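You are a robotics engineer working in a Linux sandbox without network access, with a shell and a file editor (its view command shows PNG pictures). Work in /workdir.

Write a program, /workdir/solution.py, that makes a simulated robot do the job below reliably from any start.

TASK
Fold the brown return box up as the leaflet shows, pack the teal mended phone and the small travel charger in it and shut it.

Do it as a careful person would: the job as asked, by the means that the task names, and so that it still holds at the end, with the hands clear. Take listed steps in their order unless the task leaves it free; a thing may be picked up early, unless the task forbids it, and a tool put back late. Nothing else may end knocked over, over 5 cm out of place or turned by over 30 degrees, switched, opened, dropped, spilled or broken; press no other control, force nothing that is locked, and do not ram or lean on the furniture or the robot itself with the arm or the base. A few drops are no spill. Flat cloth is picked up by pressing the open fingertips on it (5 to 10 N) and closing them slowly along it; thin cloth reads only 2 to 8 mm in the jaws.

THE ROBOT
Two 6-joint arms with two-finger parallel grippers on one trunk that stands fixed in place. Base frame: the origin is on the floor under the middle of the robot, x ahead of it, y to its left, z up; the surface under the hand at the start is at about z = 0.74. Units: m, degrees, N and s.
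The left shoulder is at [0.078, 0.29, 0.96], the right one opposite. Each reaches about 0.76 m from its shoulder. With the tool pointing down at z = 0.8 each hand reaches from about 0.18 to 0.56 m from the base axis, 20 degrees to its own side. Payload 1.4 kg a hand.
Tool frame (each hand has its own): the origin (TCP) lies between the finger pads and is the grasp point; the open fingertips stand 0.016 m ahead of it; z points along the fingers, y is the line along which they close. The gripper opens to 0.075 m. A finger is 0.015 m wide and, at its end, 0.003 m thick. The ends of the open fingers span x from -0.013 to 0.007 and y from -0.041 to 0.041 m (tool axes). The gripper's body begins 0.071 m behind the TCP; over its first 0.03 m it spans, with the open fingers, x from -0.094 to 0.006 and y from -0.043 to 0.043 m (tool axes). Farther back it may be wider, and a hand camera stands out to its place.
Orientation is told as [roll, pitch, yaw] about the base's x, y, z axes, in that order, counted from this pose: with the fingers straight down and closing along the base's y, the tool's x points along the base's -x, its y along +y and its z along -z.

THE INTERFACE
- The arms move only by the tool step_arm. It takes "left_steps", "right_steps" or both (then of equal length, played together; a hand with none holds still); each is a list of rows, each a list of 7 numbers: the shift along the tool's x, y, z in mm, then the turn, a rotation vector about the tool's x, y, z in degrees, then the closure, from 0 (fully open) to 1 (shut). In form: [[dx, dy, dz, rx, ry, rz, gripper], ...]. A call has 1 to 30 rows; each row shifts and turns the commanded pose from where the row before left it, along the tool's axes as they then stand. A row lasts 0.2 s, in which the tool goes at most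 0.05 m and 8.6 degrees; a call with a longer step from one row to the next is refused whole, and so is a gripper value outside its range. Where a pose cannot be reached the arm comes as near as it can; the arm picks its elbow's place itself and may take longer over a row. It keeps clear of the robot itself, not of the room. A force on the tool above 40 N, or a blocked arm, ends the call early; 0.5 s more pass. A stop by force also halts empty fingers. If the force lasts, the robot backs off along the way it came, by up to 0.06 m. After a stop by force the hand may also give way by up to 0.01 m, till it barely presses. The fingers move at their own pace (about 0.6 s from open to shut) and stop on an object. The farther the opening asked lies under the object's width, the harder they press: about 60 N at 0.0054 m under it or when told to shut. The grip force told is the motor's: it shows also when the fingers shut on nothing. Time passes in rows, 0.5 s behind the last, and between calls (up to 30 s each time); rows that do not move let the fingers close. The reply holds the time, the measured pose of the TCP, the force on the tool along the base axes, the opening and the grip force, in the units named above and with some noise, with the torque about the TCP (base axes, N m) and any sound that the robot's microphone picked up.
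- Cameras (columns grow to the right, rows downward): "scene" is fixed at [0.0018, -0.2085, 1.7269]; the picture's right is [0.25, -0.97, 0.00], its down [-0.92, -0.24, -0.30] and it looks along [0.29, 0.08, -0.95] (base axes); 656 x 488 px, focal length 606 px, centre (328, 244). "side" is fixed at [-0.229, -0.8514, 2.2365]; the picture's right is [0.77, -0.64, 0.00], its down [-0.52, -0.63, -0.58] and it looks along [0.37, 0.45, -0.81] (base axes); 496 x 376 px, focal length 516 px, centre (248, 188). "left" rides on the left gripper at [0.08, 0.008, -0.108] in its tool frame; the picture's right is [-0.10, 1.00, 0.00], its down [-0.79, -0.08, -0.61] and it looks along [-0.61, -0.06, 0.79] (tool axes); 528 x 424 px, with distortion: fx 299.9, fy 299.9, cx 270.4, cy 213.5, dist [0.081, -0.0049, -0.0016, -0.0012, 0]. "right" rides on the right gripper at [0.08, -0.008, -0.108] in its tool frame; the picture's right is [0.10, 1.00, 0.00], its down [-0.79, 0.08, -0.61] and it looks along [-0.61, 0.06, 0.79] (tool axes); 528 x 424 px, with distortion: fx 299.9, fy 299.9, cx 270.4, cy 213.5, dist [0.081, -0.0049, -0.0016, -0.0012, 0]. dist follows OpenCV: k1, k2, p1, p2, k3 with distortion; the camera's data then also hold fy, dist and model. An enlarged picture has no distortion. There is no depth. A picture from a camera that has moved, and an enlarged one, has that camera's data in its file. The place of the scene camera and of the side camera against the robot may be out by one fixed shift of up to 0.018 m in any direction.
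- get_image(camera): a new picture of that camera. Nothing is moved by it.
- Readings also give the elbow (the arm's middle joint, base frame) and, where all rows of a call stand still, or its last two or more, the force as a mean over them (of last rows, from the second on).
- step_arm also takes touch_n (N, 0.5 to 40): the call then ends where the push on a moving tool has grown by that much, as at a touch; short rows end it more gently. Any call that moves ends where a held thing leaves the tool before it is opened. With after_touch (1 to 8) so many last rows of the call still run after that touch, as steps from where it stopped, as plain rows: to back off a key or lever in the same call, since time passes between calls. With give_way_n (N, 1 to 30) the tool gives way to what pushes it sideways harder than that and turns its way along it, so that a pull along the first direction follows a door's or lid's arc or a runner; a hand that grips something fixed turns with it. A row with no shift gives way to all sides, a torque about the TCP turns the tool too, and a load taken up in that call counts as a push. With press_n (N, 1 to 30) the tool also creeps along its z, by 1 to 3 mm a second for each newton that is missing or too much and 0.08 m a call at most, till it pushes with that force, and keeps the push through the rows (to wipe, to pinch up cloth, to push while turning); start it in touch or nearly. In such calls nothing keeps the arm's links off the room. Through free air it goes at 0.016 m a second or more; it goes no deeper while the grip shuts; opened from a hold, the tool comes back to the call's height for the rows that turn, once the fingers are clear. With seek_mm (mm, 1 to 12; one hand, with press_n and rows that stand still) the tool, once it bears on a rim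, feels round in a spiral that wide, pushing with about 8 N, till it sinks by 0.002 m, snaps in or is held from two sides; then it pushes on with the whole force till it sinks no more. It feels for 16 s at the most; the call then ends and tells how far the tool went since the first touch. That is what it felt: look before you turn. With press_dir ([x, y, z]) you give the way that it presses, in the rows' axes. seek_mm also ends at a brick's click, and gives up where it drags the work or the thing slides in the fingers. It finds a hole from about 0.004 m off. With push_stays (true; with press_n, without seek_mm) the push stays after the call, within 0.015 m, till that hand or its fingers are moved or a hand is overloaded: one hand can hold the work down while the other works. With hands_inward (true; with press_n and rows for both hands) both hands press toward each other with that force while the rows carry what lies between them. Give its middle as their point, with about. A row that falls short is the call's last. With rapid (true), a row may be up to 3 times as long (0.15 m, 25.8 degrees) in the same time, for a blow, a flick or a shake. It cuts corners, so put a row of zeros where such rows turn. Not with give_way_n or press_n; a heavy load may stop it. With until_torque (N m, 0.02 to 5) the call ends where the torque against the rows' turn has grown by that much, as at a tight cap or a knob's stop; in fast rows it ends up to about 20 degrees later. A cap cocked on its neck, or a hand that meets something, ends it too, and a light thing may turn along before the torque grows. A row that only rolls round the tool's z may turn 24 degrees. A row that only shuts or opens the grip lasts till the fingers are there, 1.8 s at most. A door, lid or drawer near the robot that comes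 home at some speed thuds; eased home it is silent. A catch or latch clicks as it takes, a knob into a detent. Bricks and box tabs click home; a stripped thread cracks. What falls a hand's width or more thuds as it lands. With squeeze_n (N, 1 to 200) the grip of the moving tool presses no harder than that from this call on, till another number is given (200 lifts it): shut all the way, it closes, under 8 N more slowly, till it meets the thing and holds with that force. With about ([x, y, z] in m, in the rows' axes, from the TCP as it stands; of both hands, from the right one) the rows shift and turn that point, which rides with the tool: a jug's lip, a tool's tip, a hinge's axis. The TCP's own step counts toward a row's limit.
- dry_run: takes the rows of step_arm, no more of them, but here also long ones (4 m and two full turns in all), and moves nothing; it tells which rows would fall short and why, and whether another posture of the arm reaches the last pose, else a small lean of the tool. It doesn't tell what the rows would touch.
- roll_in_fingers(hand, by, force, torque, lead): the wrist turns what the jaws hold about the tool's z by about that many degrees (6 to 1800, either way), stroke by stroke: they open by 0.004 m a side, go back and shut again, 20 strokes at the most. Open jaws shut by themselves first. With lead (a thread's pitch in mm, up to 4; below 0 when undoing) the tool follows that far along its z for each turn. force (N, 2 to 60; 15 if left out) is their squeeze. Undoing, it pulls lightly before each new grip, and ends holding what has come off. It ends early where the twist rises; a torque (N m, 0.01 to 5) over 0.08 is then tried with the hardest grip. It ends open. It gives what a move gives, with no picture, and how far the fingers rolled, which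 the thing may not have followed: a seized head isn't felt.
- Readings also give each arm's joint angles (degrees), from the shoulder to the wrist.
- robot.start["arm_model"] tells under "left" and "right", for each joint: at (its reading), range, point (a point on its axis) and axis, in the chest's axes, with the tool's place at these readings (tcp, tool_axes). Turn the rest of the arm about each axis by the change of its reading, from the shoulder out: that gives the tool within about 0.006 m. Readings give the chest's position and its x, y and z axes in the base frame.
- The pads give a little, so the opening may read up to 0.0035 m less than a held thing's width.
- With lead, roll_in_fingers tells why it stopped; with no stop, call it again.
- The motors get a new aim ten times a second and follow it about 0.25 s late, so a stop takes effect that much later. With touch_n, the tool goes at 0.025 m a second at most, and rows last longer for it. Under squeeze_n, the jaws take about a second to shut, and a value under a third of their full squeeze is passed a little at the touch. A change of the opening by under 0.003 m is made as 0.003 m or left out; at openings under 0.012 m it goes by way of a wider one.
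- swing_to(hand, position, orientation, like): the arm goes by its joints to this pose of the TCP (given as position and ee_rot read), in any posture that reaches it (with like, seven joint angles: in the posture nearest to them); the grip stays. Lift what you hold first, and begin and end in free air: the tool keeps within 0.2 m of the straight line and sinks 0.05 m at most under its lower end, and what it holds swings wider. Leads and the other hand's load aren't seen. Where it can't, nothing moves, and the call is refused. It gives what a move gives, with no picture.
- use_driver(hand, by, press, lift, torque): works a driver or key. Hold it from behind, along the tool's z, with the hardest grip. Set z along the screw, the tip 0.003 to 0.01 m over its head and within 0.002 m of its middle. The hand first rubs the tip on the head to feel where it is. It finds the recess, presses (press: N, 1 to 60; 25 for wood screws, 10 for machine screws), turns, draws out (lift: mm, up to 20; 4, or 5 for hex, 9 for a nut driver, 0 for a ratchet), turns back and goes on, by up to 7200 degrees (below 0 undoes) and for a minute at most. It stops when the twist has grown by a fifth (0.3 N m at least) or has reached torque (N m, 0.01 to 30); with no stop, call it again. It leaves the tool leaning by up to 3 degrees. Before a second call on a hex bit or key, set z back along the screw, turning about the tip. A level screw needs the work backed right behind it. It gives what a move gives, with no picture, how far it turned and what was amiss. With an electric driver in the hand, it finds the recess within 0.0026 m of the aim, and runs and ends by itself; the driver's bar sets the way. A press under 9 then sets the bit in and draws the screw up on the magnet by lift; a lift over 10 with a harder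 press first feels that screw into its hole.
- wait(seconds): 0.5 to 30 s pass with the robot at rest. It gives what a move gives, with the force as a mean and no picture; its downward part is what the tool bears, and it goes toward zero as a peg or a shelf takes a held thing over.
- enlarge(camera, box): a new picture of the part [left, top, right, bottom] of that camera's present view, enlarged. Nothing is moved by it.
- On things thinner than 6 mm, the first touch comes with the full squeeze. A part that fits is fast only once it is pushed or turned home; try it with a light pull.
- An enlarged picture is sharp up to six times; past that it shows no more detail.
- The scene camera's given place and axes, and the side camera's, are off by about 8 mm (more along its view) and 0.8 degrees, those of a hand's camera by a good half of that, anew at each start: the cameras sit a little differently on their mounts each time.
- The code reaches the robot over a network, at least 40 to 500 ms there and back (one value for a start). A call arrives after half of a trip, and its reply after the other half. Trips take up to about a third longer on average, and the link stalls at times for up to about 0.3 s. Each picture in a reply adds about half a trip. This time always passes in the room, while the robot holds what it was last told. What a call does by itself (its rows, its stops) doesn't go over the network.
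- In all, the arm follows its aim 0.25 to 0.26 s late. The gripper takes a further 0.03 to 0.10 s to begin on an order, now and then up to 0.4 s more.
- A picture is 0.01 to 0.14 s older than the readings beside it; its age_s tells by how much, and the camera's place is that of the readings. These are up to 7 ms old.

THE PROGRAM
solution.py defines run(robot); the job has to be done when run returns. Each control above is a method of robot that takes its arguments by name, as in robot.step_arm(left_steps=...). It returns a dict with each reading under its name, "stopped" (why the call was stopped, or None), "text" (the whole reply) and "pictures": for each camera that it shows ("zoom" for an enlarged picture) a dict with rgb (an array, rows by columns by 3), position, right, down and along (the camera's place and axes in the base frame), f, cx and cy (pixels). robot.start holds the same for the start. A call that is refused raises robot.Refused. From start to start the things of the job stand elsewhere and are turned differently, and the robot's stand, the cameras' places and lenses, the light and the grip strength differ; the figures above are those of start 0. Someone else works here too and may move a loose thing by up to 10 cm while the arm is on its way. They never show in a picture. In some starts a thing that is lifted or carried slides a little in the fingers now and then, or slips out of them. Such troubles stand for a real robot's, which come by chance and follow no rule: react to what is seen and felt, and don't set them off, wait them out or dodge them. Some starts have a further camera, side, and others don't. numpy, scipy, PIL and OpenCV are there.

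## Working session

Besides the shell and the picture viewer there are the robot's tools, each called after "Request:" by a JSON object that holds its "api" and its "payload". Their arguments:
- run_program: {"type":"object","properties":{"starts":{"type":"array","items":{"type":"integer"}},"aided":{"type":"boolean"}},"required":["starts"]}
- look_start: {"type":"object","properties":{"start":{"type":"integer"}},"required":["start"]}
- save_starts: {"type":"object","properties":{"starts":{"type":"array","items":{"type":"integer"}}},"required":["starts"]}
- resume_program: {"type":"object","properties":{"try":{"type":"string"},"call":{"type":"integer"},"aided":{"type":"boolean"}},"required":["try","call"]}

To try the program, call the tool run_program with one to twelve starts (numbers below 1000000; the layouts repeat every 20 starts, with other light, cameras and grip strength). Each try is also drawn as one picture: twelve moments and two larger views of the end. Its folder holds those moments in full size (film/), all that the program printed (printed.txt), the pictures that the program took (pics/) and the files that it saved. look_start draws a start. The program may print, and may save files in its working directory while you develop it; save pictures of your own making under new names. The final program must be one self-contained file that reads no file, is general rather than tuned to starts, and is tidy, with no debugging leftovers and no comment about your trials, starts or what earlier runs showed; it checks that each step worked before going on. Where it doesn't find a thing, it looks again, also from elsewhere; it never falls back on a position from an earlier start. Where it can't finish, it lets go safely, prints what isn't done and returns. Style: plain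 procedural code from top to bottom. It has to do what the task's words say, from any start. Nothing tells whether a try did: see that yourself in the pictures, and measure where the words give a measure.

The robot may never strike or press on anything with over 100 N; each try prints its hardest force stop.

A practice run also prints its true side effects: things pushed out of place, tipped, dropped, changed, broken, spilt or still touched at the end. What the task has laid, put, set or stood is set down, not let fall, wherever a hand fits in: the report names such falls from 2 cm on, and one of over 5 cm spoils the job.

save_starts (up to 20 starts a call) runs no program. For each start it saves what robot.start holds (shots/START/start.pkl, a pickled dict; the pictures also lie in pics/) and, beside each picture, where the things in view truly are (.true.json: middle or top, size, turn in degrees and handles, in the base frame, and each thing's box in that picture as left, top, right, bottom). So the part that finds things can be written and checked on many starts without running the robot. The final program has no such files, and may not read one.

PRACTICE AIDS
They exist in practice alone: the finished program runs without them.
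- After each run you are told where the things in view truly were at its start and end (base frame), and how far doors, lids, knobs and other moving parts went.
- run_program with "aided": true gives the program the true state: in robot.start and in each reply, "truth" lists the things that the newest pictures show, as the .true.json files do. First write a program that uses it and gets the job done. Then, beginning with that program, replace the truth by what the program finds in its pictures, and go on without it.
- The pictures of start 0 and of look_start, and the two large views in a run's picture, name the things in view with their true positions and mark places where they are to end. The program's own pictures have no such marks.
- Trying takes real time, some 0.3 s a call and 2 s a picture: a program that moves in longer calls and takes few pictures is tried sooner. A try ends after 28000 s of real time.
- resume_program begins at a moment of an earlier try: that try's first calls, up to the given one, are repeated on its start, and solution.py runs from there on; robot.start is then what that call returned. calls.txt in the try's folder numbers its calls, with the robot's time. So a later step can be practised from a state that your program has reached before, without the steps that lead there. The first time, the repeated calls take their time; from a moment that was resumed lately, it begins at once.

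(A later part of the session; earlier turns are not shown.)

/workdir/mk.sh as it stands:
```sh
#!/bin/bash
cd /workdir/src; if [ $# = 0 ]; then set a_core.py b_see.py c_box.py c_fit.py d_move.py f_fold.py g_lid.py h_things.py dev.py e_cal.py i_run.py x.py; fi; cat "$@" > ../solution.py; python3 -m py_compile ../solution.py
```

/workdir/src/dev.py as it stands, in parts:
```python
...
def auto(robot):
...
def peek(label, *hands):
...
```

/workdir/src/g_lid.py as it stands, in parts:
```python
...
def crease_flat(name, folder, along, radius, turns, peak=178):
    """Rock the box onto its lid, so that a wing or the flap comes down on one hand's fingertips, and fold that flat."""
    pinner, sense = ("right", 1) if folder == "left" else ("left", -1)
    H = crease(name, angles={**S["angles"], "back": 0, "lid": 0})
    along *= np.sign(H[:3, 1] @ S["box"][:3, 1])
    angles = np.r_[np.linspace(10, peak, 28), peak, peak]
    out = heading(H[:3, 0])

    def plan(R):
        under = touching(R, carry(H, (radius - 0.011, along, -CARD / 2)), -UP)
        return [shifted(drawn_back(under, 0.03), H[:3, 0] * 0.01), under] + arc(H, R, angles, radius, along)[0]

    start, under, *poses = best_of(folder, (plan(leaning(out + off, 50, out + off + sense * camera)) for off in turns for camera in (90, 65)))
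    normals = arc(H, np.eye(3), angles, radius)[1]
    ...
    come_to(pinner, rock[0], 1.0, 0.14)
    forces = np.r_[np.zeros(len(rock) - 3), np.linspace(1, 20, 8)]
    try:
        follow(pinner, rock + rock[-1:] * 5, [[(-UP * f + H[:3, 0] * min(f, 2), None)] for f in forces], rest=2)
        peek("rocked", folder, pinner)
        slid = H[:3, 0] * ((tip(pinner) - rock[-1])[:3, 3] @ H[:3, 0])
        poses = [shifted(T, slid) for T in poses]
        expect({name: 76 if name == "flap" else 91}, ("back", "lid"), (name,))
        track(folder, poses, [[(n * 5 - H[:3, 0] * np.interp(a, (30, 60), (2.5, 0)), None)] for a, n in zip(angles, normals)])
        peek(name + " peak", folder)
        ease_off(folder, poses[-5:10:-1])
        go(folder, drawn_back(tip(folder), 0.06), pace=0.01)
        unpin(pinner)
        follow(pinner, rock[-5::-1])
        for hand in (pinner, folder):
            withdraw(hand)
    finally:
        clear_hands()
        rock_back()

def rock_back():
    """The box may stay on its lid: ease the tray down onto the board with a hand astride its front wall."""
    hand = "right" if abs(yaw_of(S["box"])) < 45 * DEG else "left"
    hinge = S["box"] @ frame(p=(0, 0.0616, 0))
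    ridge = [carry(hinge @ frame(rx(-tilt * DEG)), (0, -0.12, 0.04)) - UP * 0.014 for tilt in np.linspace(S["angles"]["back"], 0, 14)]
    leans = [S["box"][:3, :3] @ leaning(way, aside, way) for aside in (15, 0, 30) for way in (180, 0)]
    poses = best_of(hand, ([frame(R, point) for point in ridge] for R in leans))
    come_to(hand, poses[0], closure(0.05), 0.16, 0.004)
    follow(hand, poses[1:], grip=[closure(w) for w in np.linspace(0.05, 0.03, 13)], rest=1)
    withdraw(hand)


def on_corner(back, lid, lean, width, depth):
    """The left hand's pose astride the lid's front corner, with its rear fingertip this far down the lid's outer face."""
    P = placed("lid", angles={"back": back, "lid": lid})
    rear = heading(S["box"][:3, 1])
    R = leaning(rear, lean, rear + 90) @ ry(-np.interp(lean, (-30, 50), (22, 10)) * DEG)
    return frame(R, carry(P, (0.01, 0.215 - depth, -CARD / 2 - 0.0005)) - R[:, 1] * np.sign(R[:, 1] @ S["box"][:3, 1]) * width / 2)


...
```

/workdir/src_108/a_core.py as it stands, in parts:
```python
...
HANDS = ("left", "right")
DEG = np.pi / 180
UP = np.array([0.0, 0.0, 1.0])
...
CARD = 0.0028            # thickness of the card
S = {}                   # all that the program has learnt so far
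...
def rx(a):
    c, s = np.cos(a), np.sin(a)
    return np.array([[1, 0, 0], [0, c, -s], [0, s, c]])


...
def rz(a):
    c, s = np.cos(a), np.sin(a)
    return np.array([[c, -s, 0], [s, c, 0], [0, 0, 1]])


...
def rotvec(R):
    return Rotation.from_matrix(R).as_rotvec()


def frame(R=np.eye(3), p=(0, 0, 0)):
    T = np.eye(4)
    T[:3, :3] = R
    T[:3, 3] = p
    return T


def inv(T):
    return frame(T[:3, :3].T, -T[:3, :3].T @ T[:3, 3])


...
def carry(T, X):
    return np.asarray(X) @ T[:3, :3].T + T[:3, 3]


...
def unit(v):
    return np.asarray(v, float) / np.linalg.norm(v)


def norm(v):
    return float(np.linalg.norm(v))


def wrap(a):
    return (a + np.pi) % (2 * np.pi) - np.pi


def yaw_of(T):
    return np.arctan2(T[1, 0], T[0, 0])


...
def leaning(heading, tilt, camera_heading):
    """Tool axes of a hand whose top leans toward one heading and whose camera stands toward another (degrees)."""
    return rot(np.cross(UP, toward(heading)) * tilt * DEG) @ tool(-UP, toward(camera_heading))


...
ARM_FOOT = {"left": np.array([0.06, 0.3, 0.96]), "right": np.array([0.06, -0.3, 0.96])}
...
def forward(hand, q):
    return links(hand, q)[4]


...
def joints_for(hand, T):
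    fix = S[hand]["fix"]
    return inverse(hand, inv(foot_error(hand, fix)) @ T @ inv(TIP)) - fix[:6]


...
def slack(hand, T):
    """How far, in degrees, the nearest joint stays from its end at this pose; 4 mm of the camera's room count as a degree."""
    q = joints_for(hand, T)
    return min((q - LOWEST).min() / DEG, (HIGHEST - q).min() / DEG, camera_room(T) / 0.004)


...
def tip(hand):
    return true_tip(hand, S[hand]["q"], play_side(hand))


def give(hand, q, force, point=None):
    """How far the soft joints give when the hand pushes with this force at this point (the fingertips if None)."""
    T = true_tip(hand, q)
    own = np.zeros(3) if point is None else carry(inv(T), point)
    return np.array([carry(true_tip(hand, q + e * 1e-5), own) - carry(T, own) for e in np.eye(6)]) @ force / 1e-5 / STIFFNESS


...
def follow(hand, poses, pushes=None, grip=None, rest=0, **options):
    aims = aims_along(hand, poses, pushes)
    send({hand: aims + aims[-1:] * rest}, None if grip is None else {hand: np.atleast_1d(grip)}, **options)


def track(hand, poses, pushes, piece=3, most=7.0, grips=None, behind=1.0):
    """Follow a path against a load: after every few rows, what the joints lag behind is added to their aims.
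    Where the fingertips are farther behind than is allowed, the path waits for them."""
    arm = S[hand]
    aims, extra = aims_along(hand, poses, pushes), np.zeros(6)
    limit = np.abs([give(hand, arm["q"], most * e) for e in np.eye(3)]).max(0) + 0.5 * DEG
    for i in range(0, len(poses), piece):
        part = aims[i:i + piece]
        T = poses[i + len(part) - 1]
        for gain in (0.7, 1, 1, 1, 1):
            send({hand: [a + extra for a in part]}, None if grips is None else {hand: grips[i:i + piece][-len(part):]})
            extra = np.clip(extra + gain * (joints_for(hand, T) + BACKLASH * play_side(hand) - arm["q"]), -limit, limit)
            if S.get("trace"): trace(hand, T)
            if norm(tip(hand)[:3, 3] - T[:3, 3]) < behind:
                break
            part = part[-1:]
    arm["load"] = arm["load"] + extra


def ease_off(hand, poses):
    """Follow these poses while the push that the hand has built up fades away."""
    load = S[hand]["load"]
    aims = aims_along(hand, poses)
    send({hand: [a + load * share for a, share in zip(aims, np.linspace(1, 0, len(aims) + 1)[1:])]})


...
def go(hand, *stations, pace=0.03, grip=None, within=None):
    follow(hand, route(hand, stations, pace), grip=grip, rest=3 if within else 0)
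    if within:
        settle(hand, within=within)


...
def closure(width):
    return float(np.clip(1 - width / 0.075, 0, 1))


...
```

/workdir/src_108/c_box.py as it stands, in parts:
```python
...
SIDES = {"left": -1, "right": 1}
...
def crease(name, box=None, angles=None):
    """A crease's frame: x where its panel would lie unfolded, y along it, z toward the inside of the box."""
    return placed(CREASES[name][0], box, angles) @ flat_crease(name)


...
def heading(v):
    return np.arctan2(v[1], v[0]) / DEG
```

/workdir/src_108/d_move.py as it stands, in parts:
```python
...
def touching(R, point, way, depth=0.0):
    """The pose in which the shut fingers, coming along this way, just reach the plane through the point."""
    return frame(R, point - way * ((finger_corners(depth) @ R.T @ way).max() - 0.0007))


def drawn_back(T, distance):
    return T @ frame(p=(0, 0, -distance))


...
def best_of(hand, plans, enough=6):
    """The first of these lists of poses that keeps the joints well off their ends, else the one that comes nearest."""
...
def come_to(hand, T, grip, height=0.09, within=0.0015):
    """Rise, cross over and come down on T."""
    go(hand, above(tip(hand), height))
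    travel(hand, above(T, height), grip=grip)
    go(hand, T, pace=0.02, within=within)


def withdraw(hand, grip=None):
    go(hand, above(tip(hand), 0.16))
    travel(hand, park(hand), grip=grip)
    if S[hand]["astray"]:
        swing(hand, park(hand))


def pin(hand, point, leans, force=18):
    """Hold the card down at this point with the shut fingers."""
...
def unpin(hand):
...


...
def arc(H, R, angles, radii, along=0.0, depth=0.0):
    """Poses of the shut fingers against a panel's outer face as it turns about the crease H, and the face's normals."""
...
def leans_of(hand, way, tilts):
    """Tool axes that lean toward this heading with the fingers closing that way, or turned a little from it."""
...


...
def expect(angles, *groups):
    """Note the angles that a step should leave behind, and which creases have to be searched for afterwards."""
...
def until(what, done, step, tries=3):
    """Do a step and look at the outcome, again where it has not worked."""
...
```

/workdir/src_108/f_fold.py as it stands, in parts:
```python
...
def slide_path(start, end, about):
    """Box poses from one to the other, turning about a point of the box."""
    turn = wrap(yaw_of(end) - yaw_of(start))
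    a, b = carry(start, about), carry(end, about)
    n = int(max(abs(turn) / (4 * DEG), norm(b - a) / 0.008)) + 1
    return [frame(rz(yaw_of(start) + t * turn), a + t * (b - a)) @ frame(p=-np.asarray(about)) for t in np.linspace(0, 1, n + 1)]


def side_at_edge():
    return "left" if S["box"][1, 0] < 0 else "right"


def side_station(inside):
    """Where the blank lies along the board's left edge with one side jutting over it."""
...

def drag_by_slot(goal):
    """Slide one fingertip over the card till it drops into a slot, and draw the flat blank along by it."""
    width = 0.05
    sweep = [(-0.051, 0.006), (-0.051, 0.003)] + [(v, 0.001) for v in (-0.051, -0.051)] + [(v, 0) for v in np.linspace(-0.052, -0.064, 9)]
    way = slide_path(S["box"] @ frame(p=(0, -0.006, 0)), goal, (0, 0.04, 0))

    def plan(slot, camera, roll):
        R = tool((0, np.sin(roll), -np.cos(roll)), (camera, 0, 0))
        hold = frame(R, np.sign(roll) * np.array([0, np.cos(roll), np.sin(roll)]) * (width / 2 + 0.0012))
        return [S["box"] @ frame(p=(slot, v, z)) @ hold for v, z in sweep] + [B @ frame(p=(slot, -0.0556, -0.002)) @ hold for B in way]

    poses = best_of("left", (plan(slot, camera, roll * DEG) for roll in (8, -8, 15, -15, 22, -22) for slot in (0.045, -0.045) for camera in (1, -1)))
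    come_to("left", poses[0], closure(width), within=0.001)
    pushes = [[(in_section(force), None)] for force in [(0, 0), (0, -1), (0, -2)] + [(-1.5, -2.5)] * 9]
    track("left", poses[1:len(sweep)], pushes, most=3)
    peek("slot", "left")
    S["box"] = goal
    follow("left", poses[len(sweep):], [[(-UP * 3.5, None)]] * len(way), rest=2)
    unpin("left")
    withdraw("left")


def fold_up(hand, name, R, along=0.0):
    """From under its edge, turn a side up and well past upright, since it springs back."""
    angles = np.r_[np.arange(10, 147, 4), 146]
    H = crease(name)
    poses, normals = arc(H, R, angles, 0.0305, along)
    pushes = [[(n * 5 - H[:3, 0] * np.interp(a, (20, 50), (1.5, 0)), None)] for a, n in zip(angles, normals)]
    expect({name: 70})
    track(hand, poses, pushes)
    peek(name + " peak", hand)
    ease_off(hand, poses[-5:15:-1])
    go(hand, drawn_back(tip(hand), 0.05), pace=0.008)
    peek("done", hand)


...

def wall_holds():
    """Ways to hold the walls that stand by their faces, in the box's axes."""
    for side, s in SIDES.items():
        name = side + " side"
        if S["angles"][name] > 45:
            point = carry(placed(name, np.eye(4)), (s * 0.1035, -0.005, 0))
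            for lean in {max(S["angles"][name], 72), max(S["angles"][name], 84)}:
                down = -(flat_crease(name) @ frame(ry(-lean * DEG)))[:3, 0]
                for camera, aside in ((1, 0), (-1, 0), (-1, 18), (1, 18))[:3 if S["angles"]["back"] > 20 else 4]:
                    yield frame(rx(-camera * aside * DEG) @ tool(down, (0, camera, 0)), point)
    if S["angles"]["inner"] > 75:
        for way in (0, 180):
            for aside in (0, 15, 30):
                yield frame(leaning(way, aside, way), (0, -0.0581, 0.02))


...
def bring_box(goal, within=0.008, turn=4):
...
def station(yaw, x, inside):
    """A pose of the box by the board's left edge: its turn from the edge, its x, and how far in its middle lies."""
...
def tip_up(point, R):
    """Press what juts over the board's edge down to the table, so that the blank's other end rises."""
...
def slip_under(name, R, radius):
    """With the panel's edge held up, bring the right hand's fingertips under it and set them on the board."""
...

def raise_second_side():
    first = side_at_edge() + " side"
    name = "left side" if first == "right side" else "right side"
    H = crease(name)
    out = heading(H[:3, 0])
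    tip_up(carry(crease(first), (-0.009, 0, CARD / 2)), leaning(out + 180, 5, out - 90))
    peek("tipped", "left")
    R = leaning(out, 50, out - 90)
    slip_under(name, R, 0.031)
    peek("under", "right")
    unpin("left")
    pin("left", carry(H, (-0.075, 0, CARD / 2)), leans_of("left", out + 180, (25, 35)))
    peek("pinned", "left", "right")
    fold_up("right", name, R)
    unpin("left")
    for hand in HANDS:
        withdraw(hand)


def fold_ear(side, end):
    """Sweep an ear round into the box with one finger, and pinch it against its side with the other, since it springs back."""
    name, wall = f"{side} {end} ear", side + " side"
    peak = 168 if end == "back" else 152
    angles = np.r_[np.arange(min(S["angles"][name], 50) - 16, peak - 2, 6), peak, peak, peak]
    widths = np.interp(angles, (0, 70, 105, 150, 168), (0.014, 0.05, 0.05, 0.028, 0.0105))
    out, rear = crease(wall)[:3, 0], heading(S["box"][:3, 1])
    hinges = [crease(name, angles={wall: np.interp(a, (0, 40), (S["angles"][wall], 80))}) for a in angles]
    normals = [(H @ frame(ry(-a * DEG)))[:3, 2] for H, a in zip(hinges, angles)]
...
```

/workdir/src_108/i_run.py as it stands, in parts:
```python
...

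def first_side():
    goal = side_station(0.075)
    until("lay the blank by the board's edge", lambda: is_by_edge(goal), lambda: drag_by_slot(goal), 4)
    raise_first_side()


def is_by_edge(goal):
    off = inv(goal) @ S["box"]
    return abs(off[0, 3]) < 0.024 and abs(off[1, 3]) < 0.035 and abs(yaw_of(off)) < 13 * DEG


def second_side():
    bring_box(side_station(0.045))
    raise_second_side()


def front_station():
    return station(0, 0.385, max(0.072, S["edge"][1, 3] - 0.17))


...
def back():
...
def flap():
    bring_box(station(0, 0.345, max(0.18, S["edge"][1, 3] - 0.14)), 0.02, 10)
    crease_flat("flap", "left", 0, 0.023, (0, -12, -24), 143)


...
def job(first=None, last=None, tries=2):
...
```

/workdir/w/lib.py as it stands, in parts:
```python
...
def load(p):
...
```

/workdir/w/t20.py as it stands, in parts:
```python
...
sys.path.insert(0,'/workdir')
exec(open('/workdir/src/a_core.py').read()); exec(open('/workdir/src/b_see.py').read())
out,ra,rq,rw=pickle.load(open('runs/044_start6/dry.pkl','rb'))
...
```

```bash
cd /workdir; cat > w/t42.py <<'E'
exec(open('/workdir/w/lib.py').read())
for ck in ("109_start2/ck_52","109_start5/ck_54","109_start0/ck_54","098_start1/ck_54","093_start6/ck_cal"):
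    load(f'/workdir/runs/{ck}.pkl')
    H=crease(side_at_edge()+" side"); out=heading(H[:3,0])
    for R in leans_of("right",out+180,(40,48,55))[::4]:
        T=touching(R,carry(H,(-0.07,0,CARD/2)),-UP)
        q=joints_for("right",T)
        res=[]
        for F in (10,14,18):
            g=give("right",q,-UP*F); D=inv(forward("right",q))@forward("right",q+g)
            res.append((round(norm(D[:3,3])*1000),round(norm(rotvec(D[:3,:3]))/DEG)))
        print(ck,T[:2,3]*1000,round(slack("right",T)),q/DEG,res,g/DEG)
E
python3 w/t42.py; cat runs/096_start6/printed.txt | cut -c1-200
```

```text
109_start2/ck_52 [441.1 274.3] -9 [ 46.7  89.9  13.5  47.1 -29.3  51.9] [(81, 12), (113, 17), (144, 22)] [ 0.2  7.6  4.2  8.  10.6 -2.9]
109_start2/ck_52 [441.1 274.3] -9 [ 45.5  92.2  13.5  38.3 -35.1  54.6] [(87, 13), (122, 18), (156, 23)] [ 0.2  7.8  4.4  9.6 11.2 -3.4]
109_start2/ck_52 [441.1 274.3] -9 [ 44.5  94.7  13.5  29.3 -40.   58.1] [(92, 13), (128, 19), (165, 24)] [ 0.2  8.   4.6 10.9 11.1 -3.7]
109_start5/ck_54 [436.8 287. ] -8 [ 46.6  90.   13.6  49.5 -30.2  45.5] [(78, 12), (109, 16), (140, 21)] [ 0.1  7.6  4.2  7.4 10.9 -2.9]
109_start5/ck_54 [436.8 287. ] -8 [ 45.3  92.2  13.6  41.  -36.3  48.1] [(85, 13), (119, 18), (152, 23)] [ 0.1  7.8  4.4  9.  11.5 -3.4]
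109_start5/ck_54 [436.8 287. ] -8 [ 44.3  94.5  13.6  32.3 -41.3  51.6] [(89, 13), (125, 18), (160, 24)] [ 0.1  7.9  4.5 10.3 11.5 -3.7]
109_start0/ck_54 [434.5 117.9] 38 [ 35.7  60.   76.5  12.2 -27.1  54.7] [(75, 12), (105, 17), (134, 22)] [ 0.1  6.9  3.9  9.7  9.8 -2.9]
109_start0/ck_54 [434.5 117.9] 37 [ 34.3  59.4  84.3  -1.9 -32.4  57. ] [(78, 13), (109, 18), (140, 23)] [ 0.1  6.8  3.9 11.6 10.1 -3.4]
109_start0/ck_54 [434.5 117.9] 37 [ 33.1  60.3  89.4 -14.6 -36.8  60. ] [(79, 13), (111, 19), (142, 24)] [ 0.1  6.8  3.8 12.9  9.9 -3.7]
098_start1/ck_54 [375.2 171.7] 29 [ 43.7  64.   66.5  18.8 -32.6  45.8] [(71, 11), (99, 15), (127, 20)] [ 0.1  6.9  3.8  7.2 11.  -2.9]
098_start1/ck_54 [375.2 171.7] 29 [ 42.1  62.8  74.5   5.9 -39.   48.1] [(73, 12), (102, 16), (131, 21)] [ 0.1  6.8  3.8  8.6 11.7 -3.4]
098_start1/ck_54 [375.2 171.7] 29 [ 40.8  63.2  79.9  -6.  -44.3  51.3] [(73, 12), (103, 17), (132, 22)] [ 0.1  6.8  3.7  9.8 11.8 -3.7]
093_start6/ck_cal [413.6 158.2] 35 [ 40.2  65.1  65.8  22.7 -28.7  53.4] [(75, 12), (104, 17), (133, 21)] [ 0.1  7.1  4.   8.6 10.4 -2.9]
093_start6/ck_cal [413.6 158.2] 35 [ 38.7  63.8  74.5   8.7 -34.5  55.8] [(77, 12), (108, 17), (139, 23)] [ 0.1  7.   4.  10.2 10.9 -3.4]
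093_start6/ck_cal [413.6 158.2] 35 [ 37.5  64.1  80.2  -3.8 -39.3  58.9] [(79, 13), (110, 18), (141, 23)] [ 0.1  7.   3.9 11.5 10.8 -3.7]
right 48 last ok F21 gap 148 turn 26 [ 0.8  8.   3.7 12.3 12.  -3.3] Fz 25.0 
     failed F22 gap 153 turn 27 [ 0.8  8.3  3.7 12.8 12.3 -3.5] right hand): the arm was blocked; the comm
right 35 last ok F25 gap 154 turn 26 [ 0.2  9.1  4.7  9.6 12.7 -3.2] Fz 28.7 
     failed F26 gap 157 turn 26 [ 0.2  9.1  5.1  9.6 13.  -3.2] right hand): the arm was blocked (hand on 
right 48 last ok F20 gap 149 turn 26 [ 0.5  8.1  3.9 12.4 10.8 -3.3] Fz 24.9 
     failed F23 gap 166 turn 29 [ 0.5  9.1  4.1 14.3 12.4 -3.8] right hand): the arm was blocked; the comm
left 45 last ok F35 gap 100 turn 25 [ -0.5   6.7   2.6  -8.6 -24.5   6.2] Fz 39.7 
     failed F36 gap 102 turn 26 [ -0.4   6.9   2.3  -8.8 -25.    6.3] left hand): the force on the tool passed i
left 25 last ok F36 gap 82 turn 18 [ -0.1   7.    3.5  -5.2 -16.8   3.7] Fz 34.7 
     failed F38 gap 85 turn 18 [ -0.    7.3   3.7  -5.4 -17.4   3.9] left hand): the force on the tool passed i
left 0 last ok F40 gap 59 turn 4 [ -0.2   8.1   3.8 -10.   -3.6  -0.1] Fz 39.4 
     failed F42 gap 62 turn 4 [ -0.1   8.5   4.  -10.5  -3.8  -0.2] left hand): the force on the tool passed i
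```

```bash
cd /workdir && python3 - <<'E'
p='src/g_lid.py'; s=open(p).read()
s=s.replace('''    come_to(hand, poses[0], closure(0.05), 0.16, 0.004)
    follow(hand, poses[1:], grip=[closure(w) for w in np.linspace(0.05, 0.03, 13)], rest=1)
''','''    come_to(hand, poses[0], closure(0.05), 0.16, 0.004)
    peek("rock1", hand)
    follow(hand, poses[1:], grip=[closure(w) for w in np.linspace(0.05, 0.03, 13)], rest=1)
    peek("rock2", hand)
''')
open(p,'w').write(s)
E
cat > src/x.py <<'E'


def run(robot):
    at = auto(robot)
    S["peeks"] = ["blocked", "peak", "rock"]
    S["trace"] = "right"; S["watch"] = ["left lid wing"]; S["mute"] = ["ear", "side", "front", "top", "inner"]
    job("left wing", "left wing", 1)
E
./mk.sh
```

```text
(no output)
```

Request:
{"api": "resume_program", "payload": {"try": "109_start0", "call": 488, "aided": true}}

```text
start 0: the program ran to its end; ended at 936 s after 54 calls; force stops 0; side effects: none; picture: runs/110_start0/film.png
truly, at the start (base frame, m): brown return box middle [0.461, 0.104, 0.747], turned 41.0 degrees; teal mended phone middle [0.468, -0.189, 0.754], turned 89.0 degrees; brown return box inside top [0.46, 0.105, 0.749], turned 41.0 degrees; small travel charger middle [0.251, -0.179, 0.757], turned -36.0 degrees; brown return box left lid wing middle [0.287, 0.165, 0.747], turned to 0.0 degrees (shut 90.0, open 0.0); brown return box left back ear middle [0.332, 0.099, 0.747], turned to 0.0 degrees (shut 90.0, open 0.0); brown return box lid middle [0.358, 0.223, 0.747], turned to -0.0 degrees (shut 90.0, open 0.0); brown return box back wall middle [0.408, 0.165, 0.747], turned to -0.0 degrees (shut 90.0, open 0.0); brown return box lid flap middle [0.311, 0.277, 0.747], turned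 to -0.0 degrees (shut 90.0, open 0.0); brown return box left side middle [0.384, 0.037, 0.747], turned to -0.0 degrees (shut 90.0, open 0.0); brown return box right lid wing middle [0.425, 0.284, 0.747], turned to 0.0 degrees (shut 90.0, open 0.0); brown return box right back ear middle [0.484, 0.23, 0.747], turned to 0.0 degrees (shut 90.0, open 0.0); brown return box left front ear middle [0.438, -0.025, 0.747], turned to -0.0 degrees (shut 90.0, open 0.0); brown return box right side middle [0.537, 0.17, 0.747], turned to 0.0 degrees (shut 90.0, open 0.0); brown return box front wall middle [0.514, 0.042, 0.747], turned to -0.0 degrees (shut 90.0, open 0.0); brown return box wall top middle [0.529, 0.025, 0.747], turned to 0.0 degrees (shut 90.0, open 0.0)
truly, at the end (base frame, m): brown return box middle [0.452, 0.07, 0.747], turned 81.0 degrees; teal mended phone middle [0.468, -0.189, 0.754], turned 89.0 degrees; brown return box inside top [0.45, 0.071, 0.749], turned 81.0 degrees; small travel charger middle [0.251, -0.179, 0.757], turned -36.0 degrees; brown return box right lid wing middle [0.327, 0.182, 0.805], turned to 1.4 degrees (shut 90.0, open 0.0); brown return box lid flap middle [0.278, 0.098, 0.851], turned to 82.2 degrees (shut 90.0, open 0.0); brown return box lid middle [0.314, 0.092, 0.803], turned to 5.8 degrees (shut 90.0, open 0.0); brown return box right back ear middle [0.404, 0.138, 0.767], turned to 91.9 degrees (shut 90.0, open 0.0); brown return box right side middle [0.465, 0.151, 0.767], turned to 89.1 degrees (shut 90.0, open 0.0); leaflet middle [0.617, -0.301, 0.879], turned -93.0 degrees
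truly, parts that move: brown return box left lid wing turns from 90 (shut) to 0 (open) degrees: 0 at the start, 0 to 77.9 on the way, 44.1 at the end; brown return box left back ear turns from 90 (shut) to 0 (open) degrees: 0 at the start, -0.3 to 171 on the way, 93.9 at the end; brown return box lid turns from 90 (shut) to 0 (open) degrees: -0 at the start, -0.8 to 25.8 on the way, 5.8 at the end; brown return box back wall turns from 90 (shut) to 0 (open) degrees: -0 at the start, -1.3 to 84.5 on the way, 32 at the end; brown return box lid flap turns from 90 (shut) to 0 (open) degrees: -0 at the start, -0 to 151.1 on the way, 82.2 at the end; brown return box left side turns from 90 (shut) to 0 (open) degrees: -0 at the start, -0 to 134.1 on the way, 91.1 at the end; brown return box right lid wing turns from 90 (shut) to 0 (open) degrees: 0 at the start, 0 to 1.5 on the way, 1.4 at the end; brown return box right back ear turns from 90 (shut) to 0 (open) degrees: 0 at the start, -1.4 to 168.2 on the way, 91.9 at the end
rocked r[-88 166  -2] w0 Fz4 l[  0 160  -3] w0 Fz23 box+4+17-2t42 | bk 34, Lwing 38, lid 8, flap 82 
w0 [-92.8 165.4  10.6] [ 6.1 -2.6  5.8] F [-0.9 -0.3 -4.3] box+4+17-2t42 Lwing 39
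w0 [-91.7 166.1  15.1] [ 5.2 -1.9  4.3] F [-1.5 -1.6 -5.2] box+4+17-2t42 Lwing 44
w0 [-92.4 165.9  14.8] [ 0.4 -2.1 -1.4] F [-1.3 -0.3 -4. ] box+4+17-2t42 Lwing 42
w0 [-92.  166.   14.7] [-5.1 -2.  -5.7] F [-3.9 -0.2 -2.4] box+5+17-2t42 Lwing 42
w0 [-89.9 166.   16.1] [-10.3  -2.   -6.2] F [-8.8 -1.2  1.9] box+5+16-2t42 Lwing 47
w0 [-76.4 169.8  16.2] [-4.7  1.8 -5.4] F [-6.3  1.1  2. ] box+5+16-2t42 Lwing 73
w0 [-73.5 172.    9.5] [-8.9  4.  -8.8] F [-6.6  0.9  3.5] box+5+16-2t42 Lwing 76
w0 [-71.6 172.5   5.1] [-12.    4.5  -8.3] F [-9.3  2.1  4.6] box+6+15-2t39 Lwing 76
w0 [-69.5 172.6   0.7] [-13.3   4.6  -6.5] F [-12.3   1.1   5.7] box+6+13-2t38 Lwing 77
w0 [-68.3 172.2  -1.1] [-12.7   4.2  -5.9] F [-16.2   2.6   8.7] box+7+12-2t35 Lwing 78
left wing peak r[-68 172  -1] w0 Fz9 box+7+12-2t35 | bk 35, Lwing 78, flap 82 
rock1 l[ 0 -6 91] w50 Fz0 box+6-1-2t0 | bk 34, Lwing 44, lid 5 
rock2 l[ -3 -61  35] w30 Fz2 box+7-4-2t18 | bk 34, Lwing 44, lid 5 
542 left w 445,73,82 flap 70(82!) Lwing 44
NOT DONE: could not left wing
```

```bash
cd /workdir && python3 w/mont.py 3 520 1.2 runs/110_start0/p_*peak.png runs/110_start0/p_*rock1.png runs/110_start0/p_*rock2.png
```

```text
(no output)
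```

View /workdir/w/m.png

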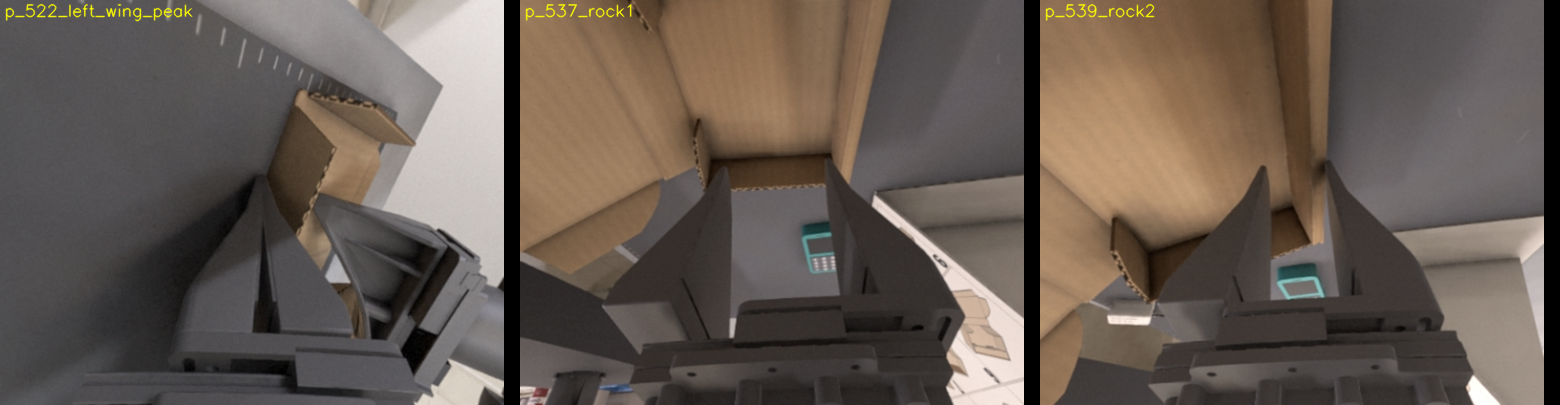

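```bash
cd /workdir && python3 - <<'E'
p='src/a_core.py'; s=open(p).read()
s=s.replace('''            if norm(tip(hand)[:3, 3] - T[:3, 3]) < behind:
                break
''','''            lag, force = (T - tip(hand))[:3, 3], sum(f for f, _ in pushes[min(i + piece, len(poses)) - 1])
            if (lag @ unit(force) if norm(force) > 0.5 else norm(lag)) < behind:
                break
''')
open(p,'w').write(s)

p='src/g_lid.py'; s=open(p).read()
s=s.replace("angles = np.r_[np.linspace(10, peak, 28), peak, peak]","angles = np.r_[np.linspace(40, peak, 24), peak, peak]")
s=s.replace('''track(folder, poses, [[(n * 5 - H[:3, 0] * np.interp(a, (30, 60), (2.5, 0)), None)] for a, n in zip(angles, normals)])''',
'''track(folder, poses, [[(n * 5.5, None)] for n in normals], piece=2, behind=0.004)''')
s=s.replace("ease_off(folder, poses[-5:10:-1])","ease_off(folder, poses[-5:5:-1])")
a=s.index("def rock_back"); b=s.index("def on_corner")
s=s[:a]+'''def rock_back():
    """The box may stay on its lid: nudge the tray's front down. A box that lies level is not touched."""
    hinge = S["box"] @ frame(p=(0, 0.0616, 0))
    way = [carry(hinge @ frame(rx(-tilt * DEG)), (0, -0.126, 0.016)) for tilt in np.linspace(58, 24, 9)]
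    way += [way[-1] - S["box"][:3, 1] * out for out in (0.008, 0.016, 0.024, 0.032)]
    hand = "right" if S["box"][1, 3] < 0.05 or abs(yaw_of(S["box"])) < 45 * DEG else "left"
    home = heading(ARM_FOOT[hand] - way[-1])
    poses = best_of(hand, ([frame(leaning(home, tilt, home), point) for point in way] for tilt in (0, 10, 20, 30)))
    come_to(hand, poses[0], 1.0, 0.16, 0.004)
    peek("rock1", hand)
    follow(hand, poses[1:], rest=1)
    peek("rock2", hand)
    withdraw(hand)


'''+s[b:]
open(p,'w').write(s)

p='src/f_fold.py'; s=open(p).read()
s=s.replace('''    turn = wrap(yaw_of(end) - yaw_of(start))
    a, b = carry''','''    turn = yaw_of(end) - yaw_of(start)
    a, b = carry''').replace('''"""Box poses from one to the other, turning about a point of the box."""''','''"""Box poses from one to the other, turning about a point of the box; the lid never sweeps across the board's middle."""''')
a=s.index("def side_at_edge"); b=s.index("def drag_by_slot")
s=s[:a]+'''def side_station(side):
    """Where the box lies along the board's left edge, with this side on the board and the other jutting over the edge."""
    inside = 0.045 if max(S["angles"][name + " side"] for name in SIDES) > 45 else 0.068
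    return station(-90, 0.38, inside) if side == "right" else station(90, 0.42, inside)


'''+s[b:]
s=s.replace('''    way = slide_path(S["box"] @ frame(p=(0, -0.006, 0)), goal, (0, 0.04, 0))
''','''    lead = frame(rz(np.clip(yaw_of(goal) - yaw_of(S["box"]), -7 * DEG, 7 * DEG)), (0, -0.0556, 0)) @ frame(p=(0, 0.0556, 0))
    way = slide_path(S["box"] @ frame(p=(0, -0.006, 0)), goal @ lead, (0, 0.04, 0))
''')
a=s.index("def fold_up"); b=s.index("def wall_holds")
s=s[:a]+s[b:]
a=s.index("def raise_second_side"); b=s.index("def fold_ear(")
s=s[:a]+'''def raise_side(side):
    """Get the right hand under a side and turn it up and well past upright, since it springs back."""
    name, other = side + " side", ("left" if side == "right" else "right") + " side"
    H = crease(name)
    out = heading(H[:3, 0])
    tip_up(carry(crease(other), (-0.009 if S["angles"][other] > 20 else 0.031, 0, CARD / 2)), leaning(out + 180, 5, out - 90))
    peek("tipped", "left")
    R = leaning(out, 50, out - 90)
    slip_under(name, R, 0.031)
    peek("under", "right")
    unpin("left")
    pin("left", carry(H, (-0.075, 0, CARD / 2)), leans_of("left", out + 180, (25, 35)))
    peek("pinned", "left", "right")
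    angles = np.r_[np.arange(10, 147, 4), 146]
    poses, normals = arc(H, R, angles, 0.0305)
    expect({name: 70})
    track("right", poses, [[(n * 5 - H[:3, 0] * np.interp(a, (20, 50), (1.5, 0)), None)] for a, n in zip(angles, normals)])
    peek(name + " peak", "right")
    ease_off("right", poses[-5:15:-1])
    go("right", drawn_back(tip("right"), 0.05), pace=0.008)
    unpin("left")
    for hand in HANDS:
        withdraw(hand)


'''+s[b:]
open(p,'w').write(s)

p='src/i_run.py'; s=open(p).read()
a=s.index("def first_side"); b=s.index("def front_station")
s=s[:a]+'''def first_side():
    side = "right" if yaw_of(S["box"]) < 0 else "left"
    goal = side_station(side)
    until("lay the blank by the board's edge", lambda: is_by_edge(goal), lambda: drag_by_slot(goal), 4)
    raise_side(side)


def is_by_edge(goal):
    off = inv(goal) @ S["box"]
    return abs(off[0, 3]) < 0.018 and abs(off[1, 3]) < 0.035 and abs(yaw_of(off)) < 10 * DEG


def second_side():
    side = min(SIDES, key=lambda side: S["angles"][side + " side"])
    bring_box(side_station(side))
    raise_side(side)


'''+s[b:]
s=s.replace("(0, -12, -24), 143)","(0, -12, -24), 138)")
open(p,'w').write(s)
E
grep -n "side_at_edge\|fold_up" src/*.py; ./mk.sh
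```

```text
(no output)
```

Request:
{"api": "resume_program", "payload": {"try": "109_start0", "call": 488, "aided": true}}

```text
start 0: the program ran to its end; ended at 939 s after 60 calls; force stops 0; side effects: none; picture: runs/111_start0/film.png
truly, at the start (base frame, m): brown return box middle [0.461, 0.104, 0.747], turned 41.0 degrees; teal mended phone middle [0.468, -0.189, 0.754], turned 89.0 degrees; brown return box inside top [0.46, 0.105, 0.749], turned 41.0 degrees; small travel charger middle [0.251, -0.179, 0.757], turned -36.0 degrees; brown return box left lid wing middle [0.287, 0.165, 0.747], turned to 0.0 degrees (shut 90.0, open 0.0); brown return box left back ear middle [0.332, 0.099, 0.747], turned to 0.0 degrees (shut 90.0, open 0.0); brown return box lid middle [0.358, 0.223, 0.747], turned to -0.0 degrees (shut 90.0, open 0.0); brown return box back wall middle [0.408, 0.165, 0.747], turned to -0.0 degrees (shut 90.0, open 0.0); brown return box lid flap middle [0.311, 0.277, 0.747], turned to -0.0 degrees (shut 90.0, open 0.0); brown return box left side middle [0.384, 0.037, 0.747], turned to -0.0 degrees (shut 90.0, open 0.0); brown return box right lid wing middle [0.425, 0.284, 0.747], turned to 0.0 degrees (shut 90.0, open 0.0); brown return box right back ear middle [0.484, 0.23, 0.747], turned to 0.0 degrees (shut 90.0, open 0.0); brown return box left front ear middle [0.438, -0.025, 0.747], turned to -0.0 degrees (shut 90.0, open 0.0); brown return box right side middle [0.537, 0.17, 0.747], turned to 0.0 degrees (shut 90.0, open 0.0); brown return box front wall middle [0.514, 0.042, 0.747], turned to -0.0 degrees (shut 90.0, open 0.0); brown return box wall top middle [0.529, 0.025, 0.747], turned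 to 0.0 degrees (shut 90.0, open 0.0)
truly, at the end (base frame, m): brown return box middle [0.452, 0.071, 0.747], turned 81.0 degrees; teal mended phone middle [0.468, -0.189, 0.754], turned 89.0 degrees; brown return box inside top [0.45, 0.071, 0.749], turned 81.0 degrees; small travel charger middle [0.251, -0.179, 0.757], turned -36.0 degrees; brown return box right lid wing middle [0.329, 0.183, 0.808], turned to 1.5 degrees (shut 90.0, open 0.0); brown return box lid flap middle [0.281, 0.098, 0.855], turned to 82.2 degrees (shut 90.0, open 0.0); brown return box lid middle [0.316, 0.093, 0.806], turned to 4.8 degrees (shut 90.0, open 0.0); brown return box right back ear middle [0.405, 0.139, 0.767], turned to 91.9 degrees (shut 90.0, open 0.0); brown return box right side middle [0.465, 0.152, 0.767], turned to 89.1 degrees (shut 90.0, open 0.0); leaflet middle [0.617, -0.301, 0.879], turned -93.0 degrees
truly, parts that move: brown return box left lid wing turns from 90 (shut) to 0 (open) degrees: 0 at the start, 0 to 79.7 on the way, 43.6 at the end; brown return box left back ear turns from 90 (shut) to 0 (open) degrees: 0 at the start, 0 to 93.9 on the way, 93.9 at the end; brown return box lid turns from 90 (shut) to 0 (open) degrees: -0 at the start, -0 to 7.9 on the way, 4.8 at the end; brown return box back wall turns from 90 (shut) to 0 (open) degrees: -0 at the start, -0 to 38.2 on the way, 34.7 at the end; brown return box lid flap turns from 90 (shut) to 0 (open) degrees: -0 at the start, -0 to 82.3 on the way, 82.2 at the end; brown return box left side turns from 90 (shut) to 0 (open) degrees: -0 at the start, -0 to 90.5 on the way, 90.5 at the end; brown return box right lid wing turns from 90 (shut) to 0 (open) degrees: 0 at the start, 0 to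 1.5 on the way, 1.5 at the end; brown return box right back ear turns from 90 (shut) to 0 (open) degrees: 0 at the start, 0 to 91.9 on the way, 91.9 at the end
rocked r[-88 166  -2] w0 Fz3 l[  0 161  -3] w0 Fz24 box+4+17-2t42 | bk 34, Lwing 38, lid 8, flap 82 
w0 [-90.4 164.2  13.8] [ 4.9 -3.8  1.3] F [-2.  -1.2 -4.9] box+4+17-2t42 Lwing 47
w0 [-89.1 164.6  17.5] [ 3.5 -3.4  1.6] F [-3.7 -0.2 -5. ] box+4+17-2t42 Lwing 50
w0 [-87.9 164.7  18.8] [ 1.1 -3.3  0. ] F [-2.7 -0.6 -3.7] box+5+17-2t42 Lwing 54
w0 [-87.1 165.4  18.5] [-2.3 -2.6 -2.4] F [-3.7 -1.9 -3.1] box+5+17-2t42 Lwing 54
w0 [-83.8 167.5  19.1] [-3.7 -0.5 -3.1] F [-4.6  0.3 -1.1] box+5+17-2t42 Lwing 61
w0 [-78.6 168.6  18.8] [-3.5  0.6 -3.5] F [-5.3  1.3  0.7] box+5+17-2t42 Lwing 70
w0 [-76.1 170.   15.9] [-6.1  2.  -5.4] F [-6.2  0.6  2.5] box+5+17-2t42 Lwing 73
w0 [-73.6 172.3  12.2] [-8.3  4.3 -6.9] F [-8.2  1.6  3. ] box+5+17-2t42 Lwing 75
w0 [-71.4 173.3   8.8] [-9.6  5.3 -7.7] F [-8.4  1.4  1.9] box+6+17-2t42 Lwing 79
w0 [-70.6 174.2   5.6] [-11.8   6.2  -7.6] F [-9.7  1.3  3. ] box+7+16-2t40 Lwing 76
w0 [-69.1 173.9   2.7] [-12.7   5.9  -6.5] F [-12.7   2.8   4.4] box+7+15-2t39 Lwing 77
w0 [-68.1 173.5   1.2] [-13.1   5.5  -3.6] F [-16.8   2.3   8.7] box+7+14-2t38 Lwing 77
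w0 [-66.8 173.2   0.1] [-11.8   5.2  -4.8] F [-18.3   2.6   9.6] box+8+13-2t37 Lwing 78
left wing peak r[-67 173   0] w0 Fz10 box+8+13-2t37 | bk 37, Lwing 78, flap 82 
rock1 l[ -2  10 115] w0 Fz1 box+7-0-2t0 | bk 35, Lwing 44, lid 5, flap 82 
rock2 l[ -1 -74  61] w0 Fz-0 box+7-0-2t0 | bk 35, Lwing 44, lid 5 
548 left w 446,74,82 flap 70(82!) Lwing 44
NOT DONE: could not left wing
```

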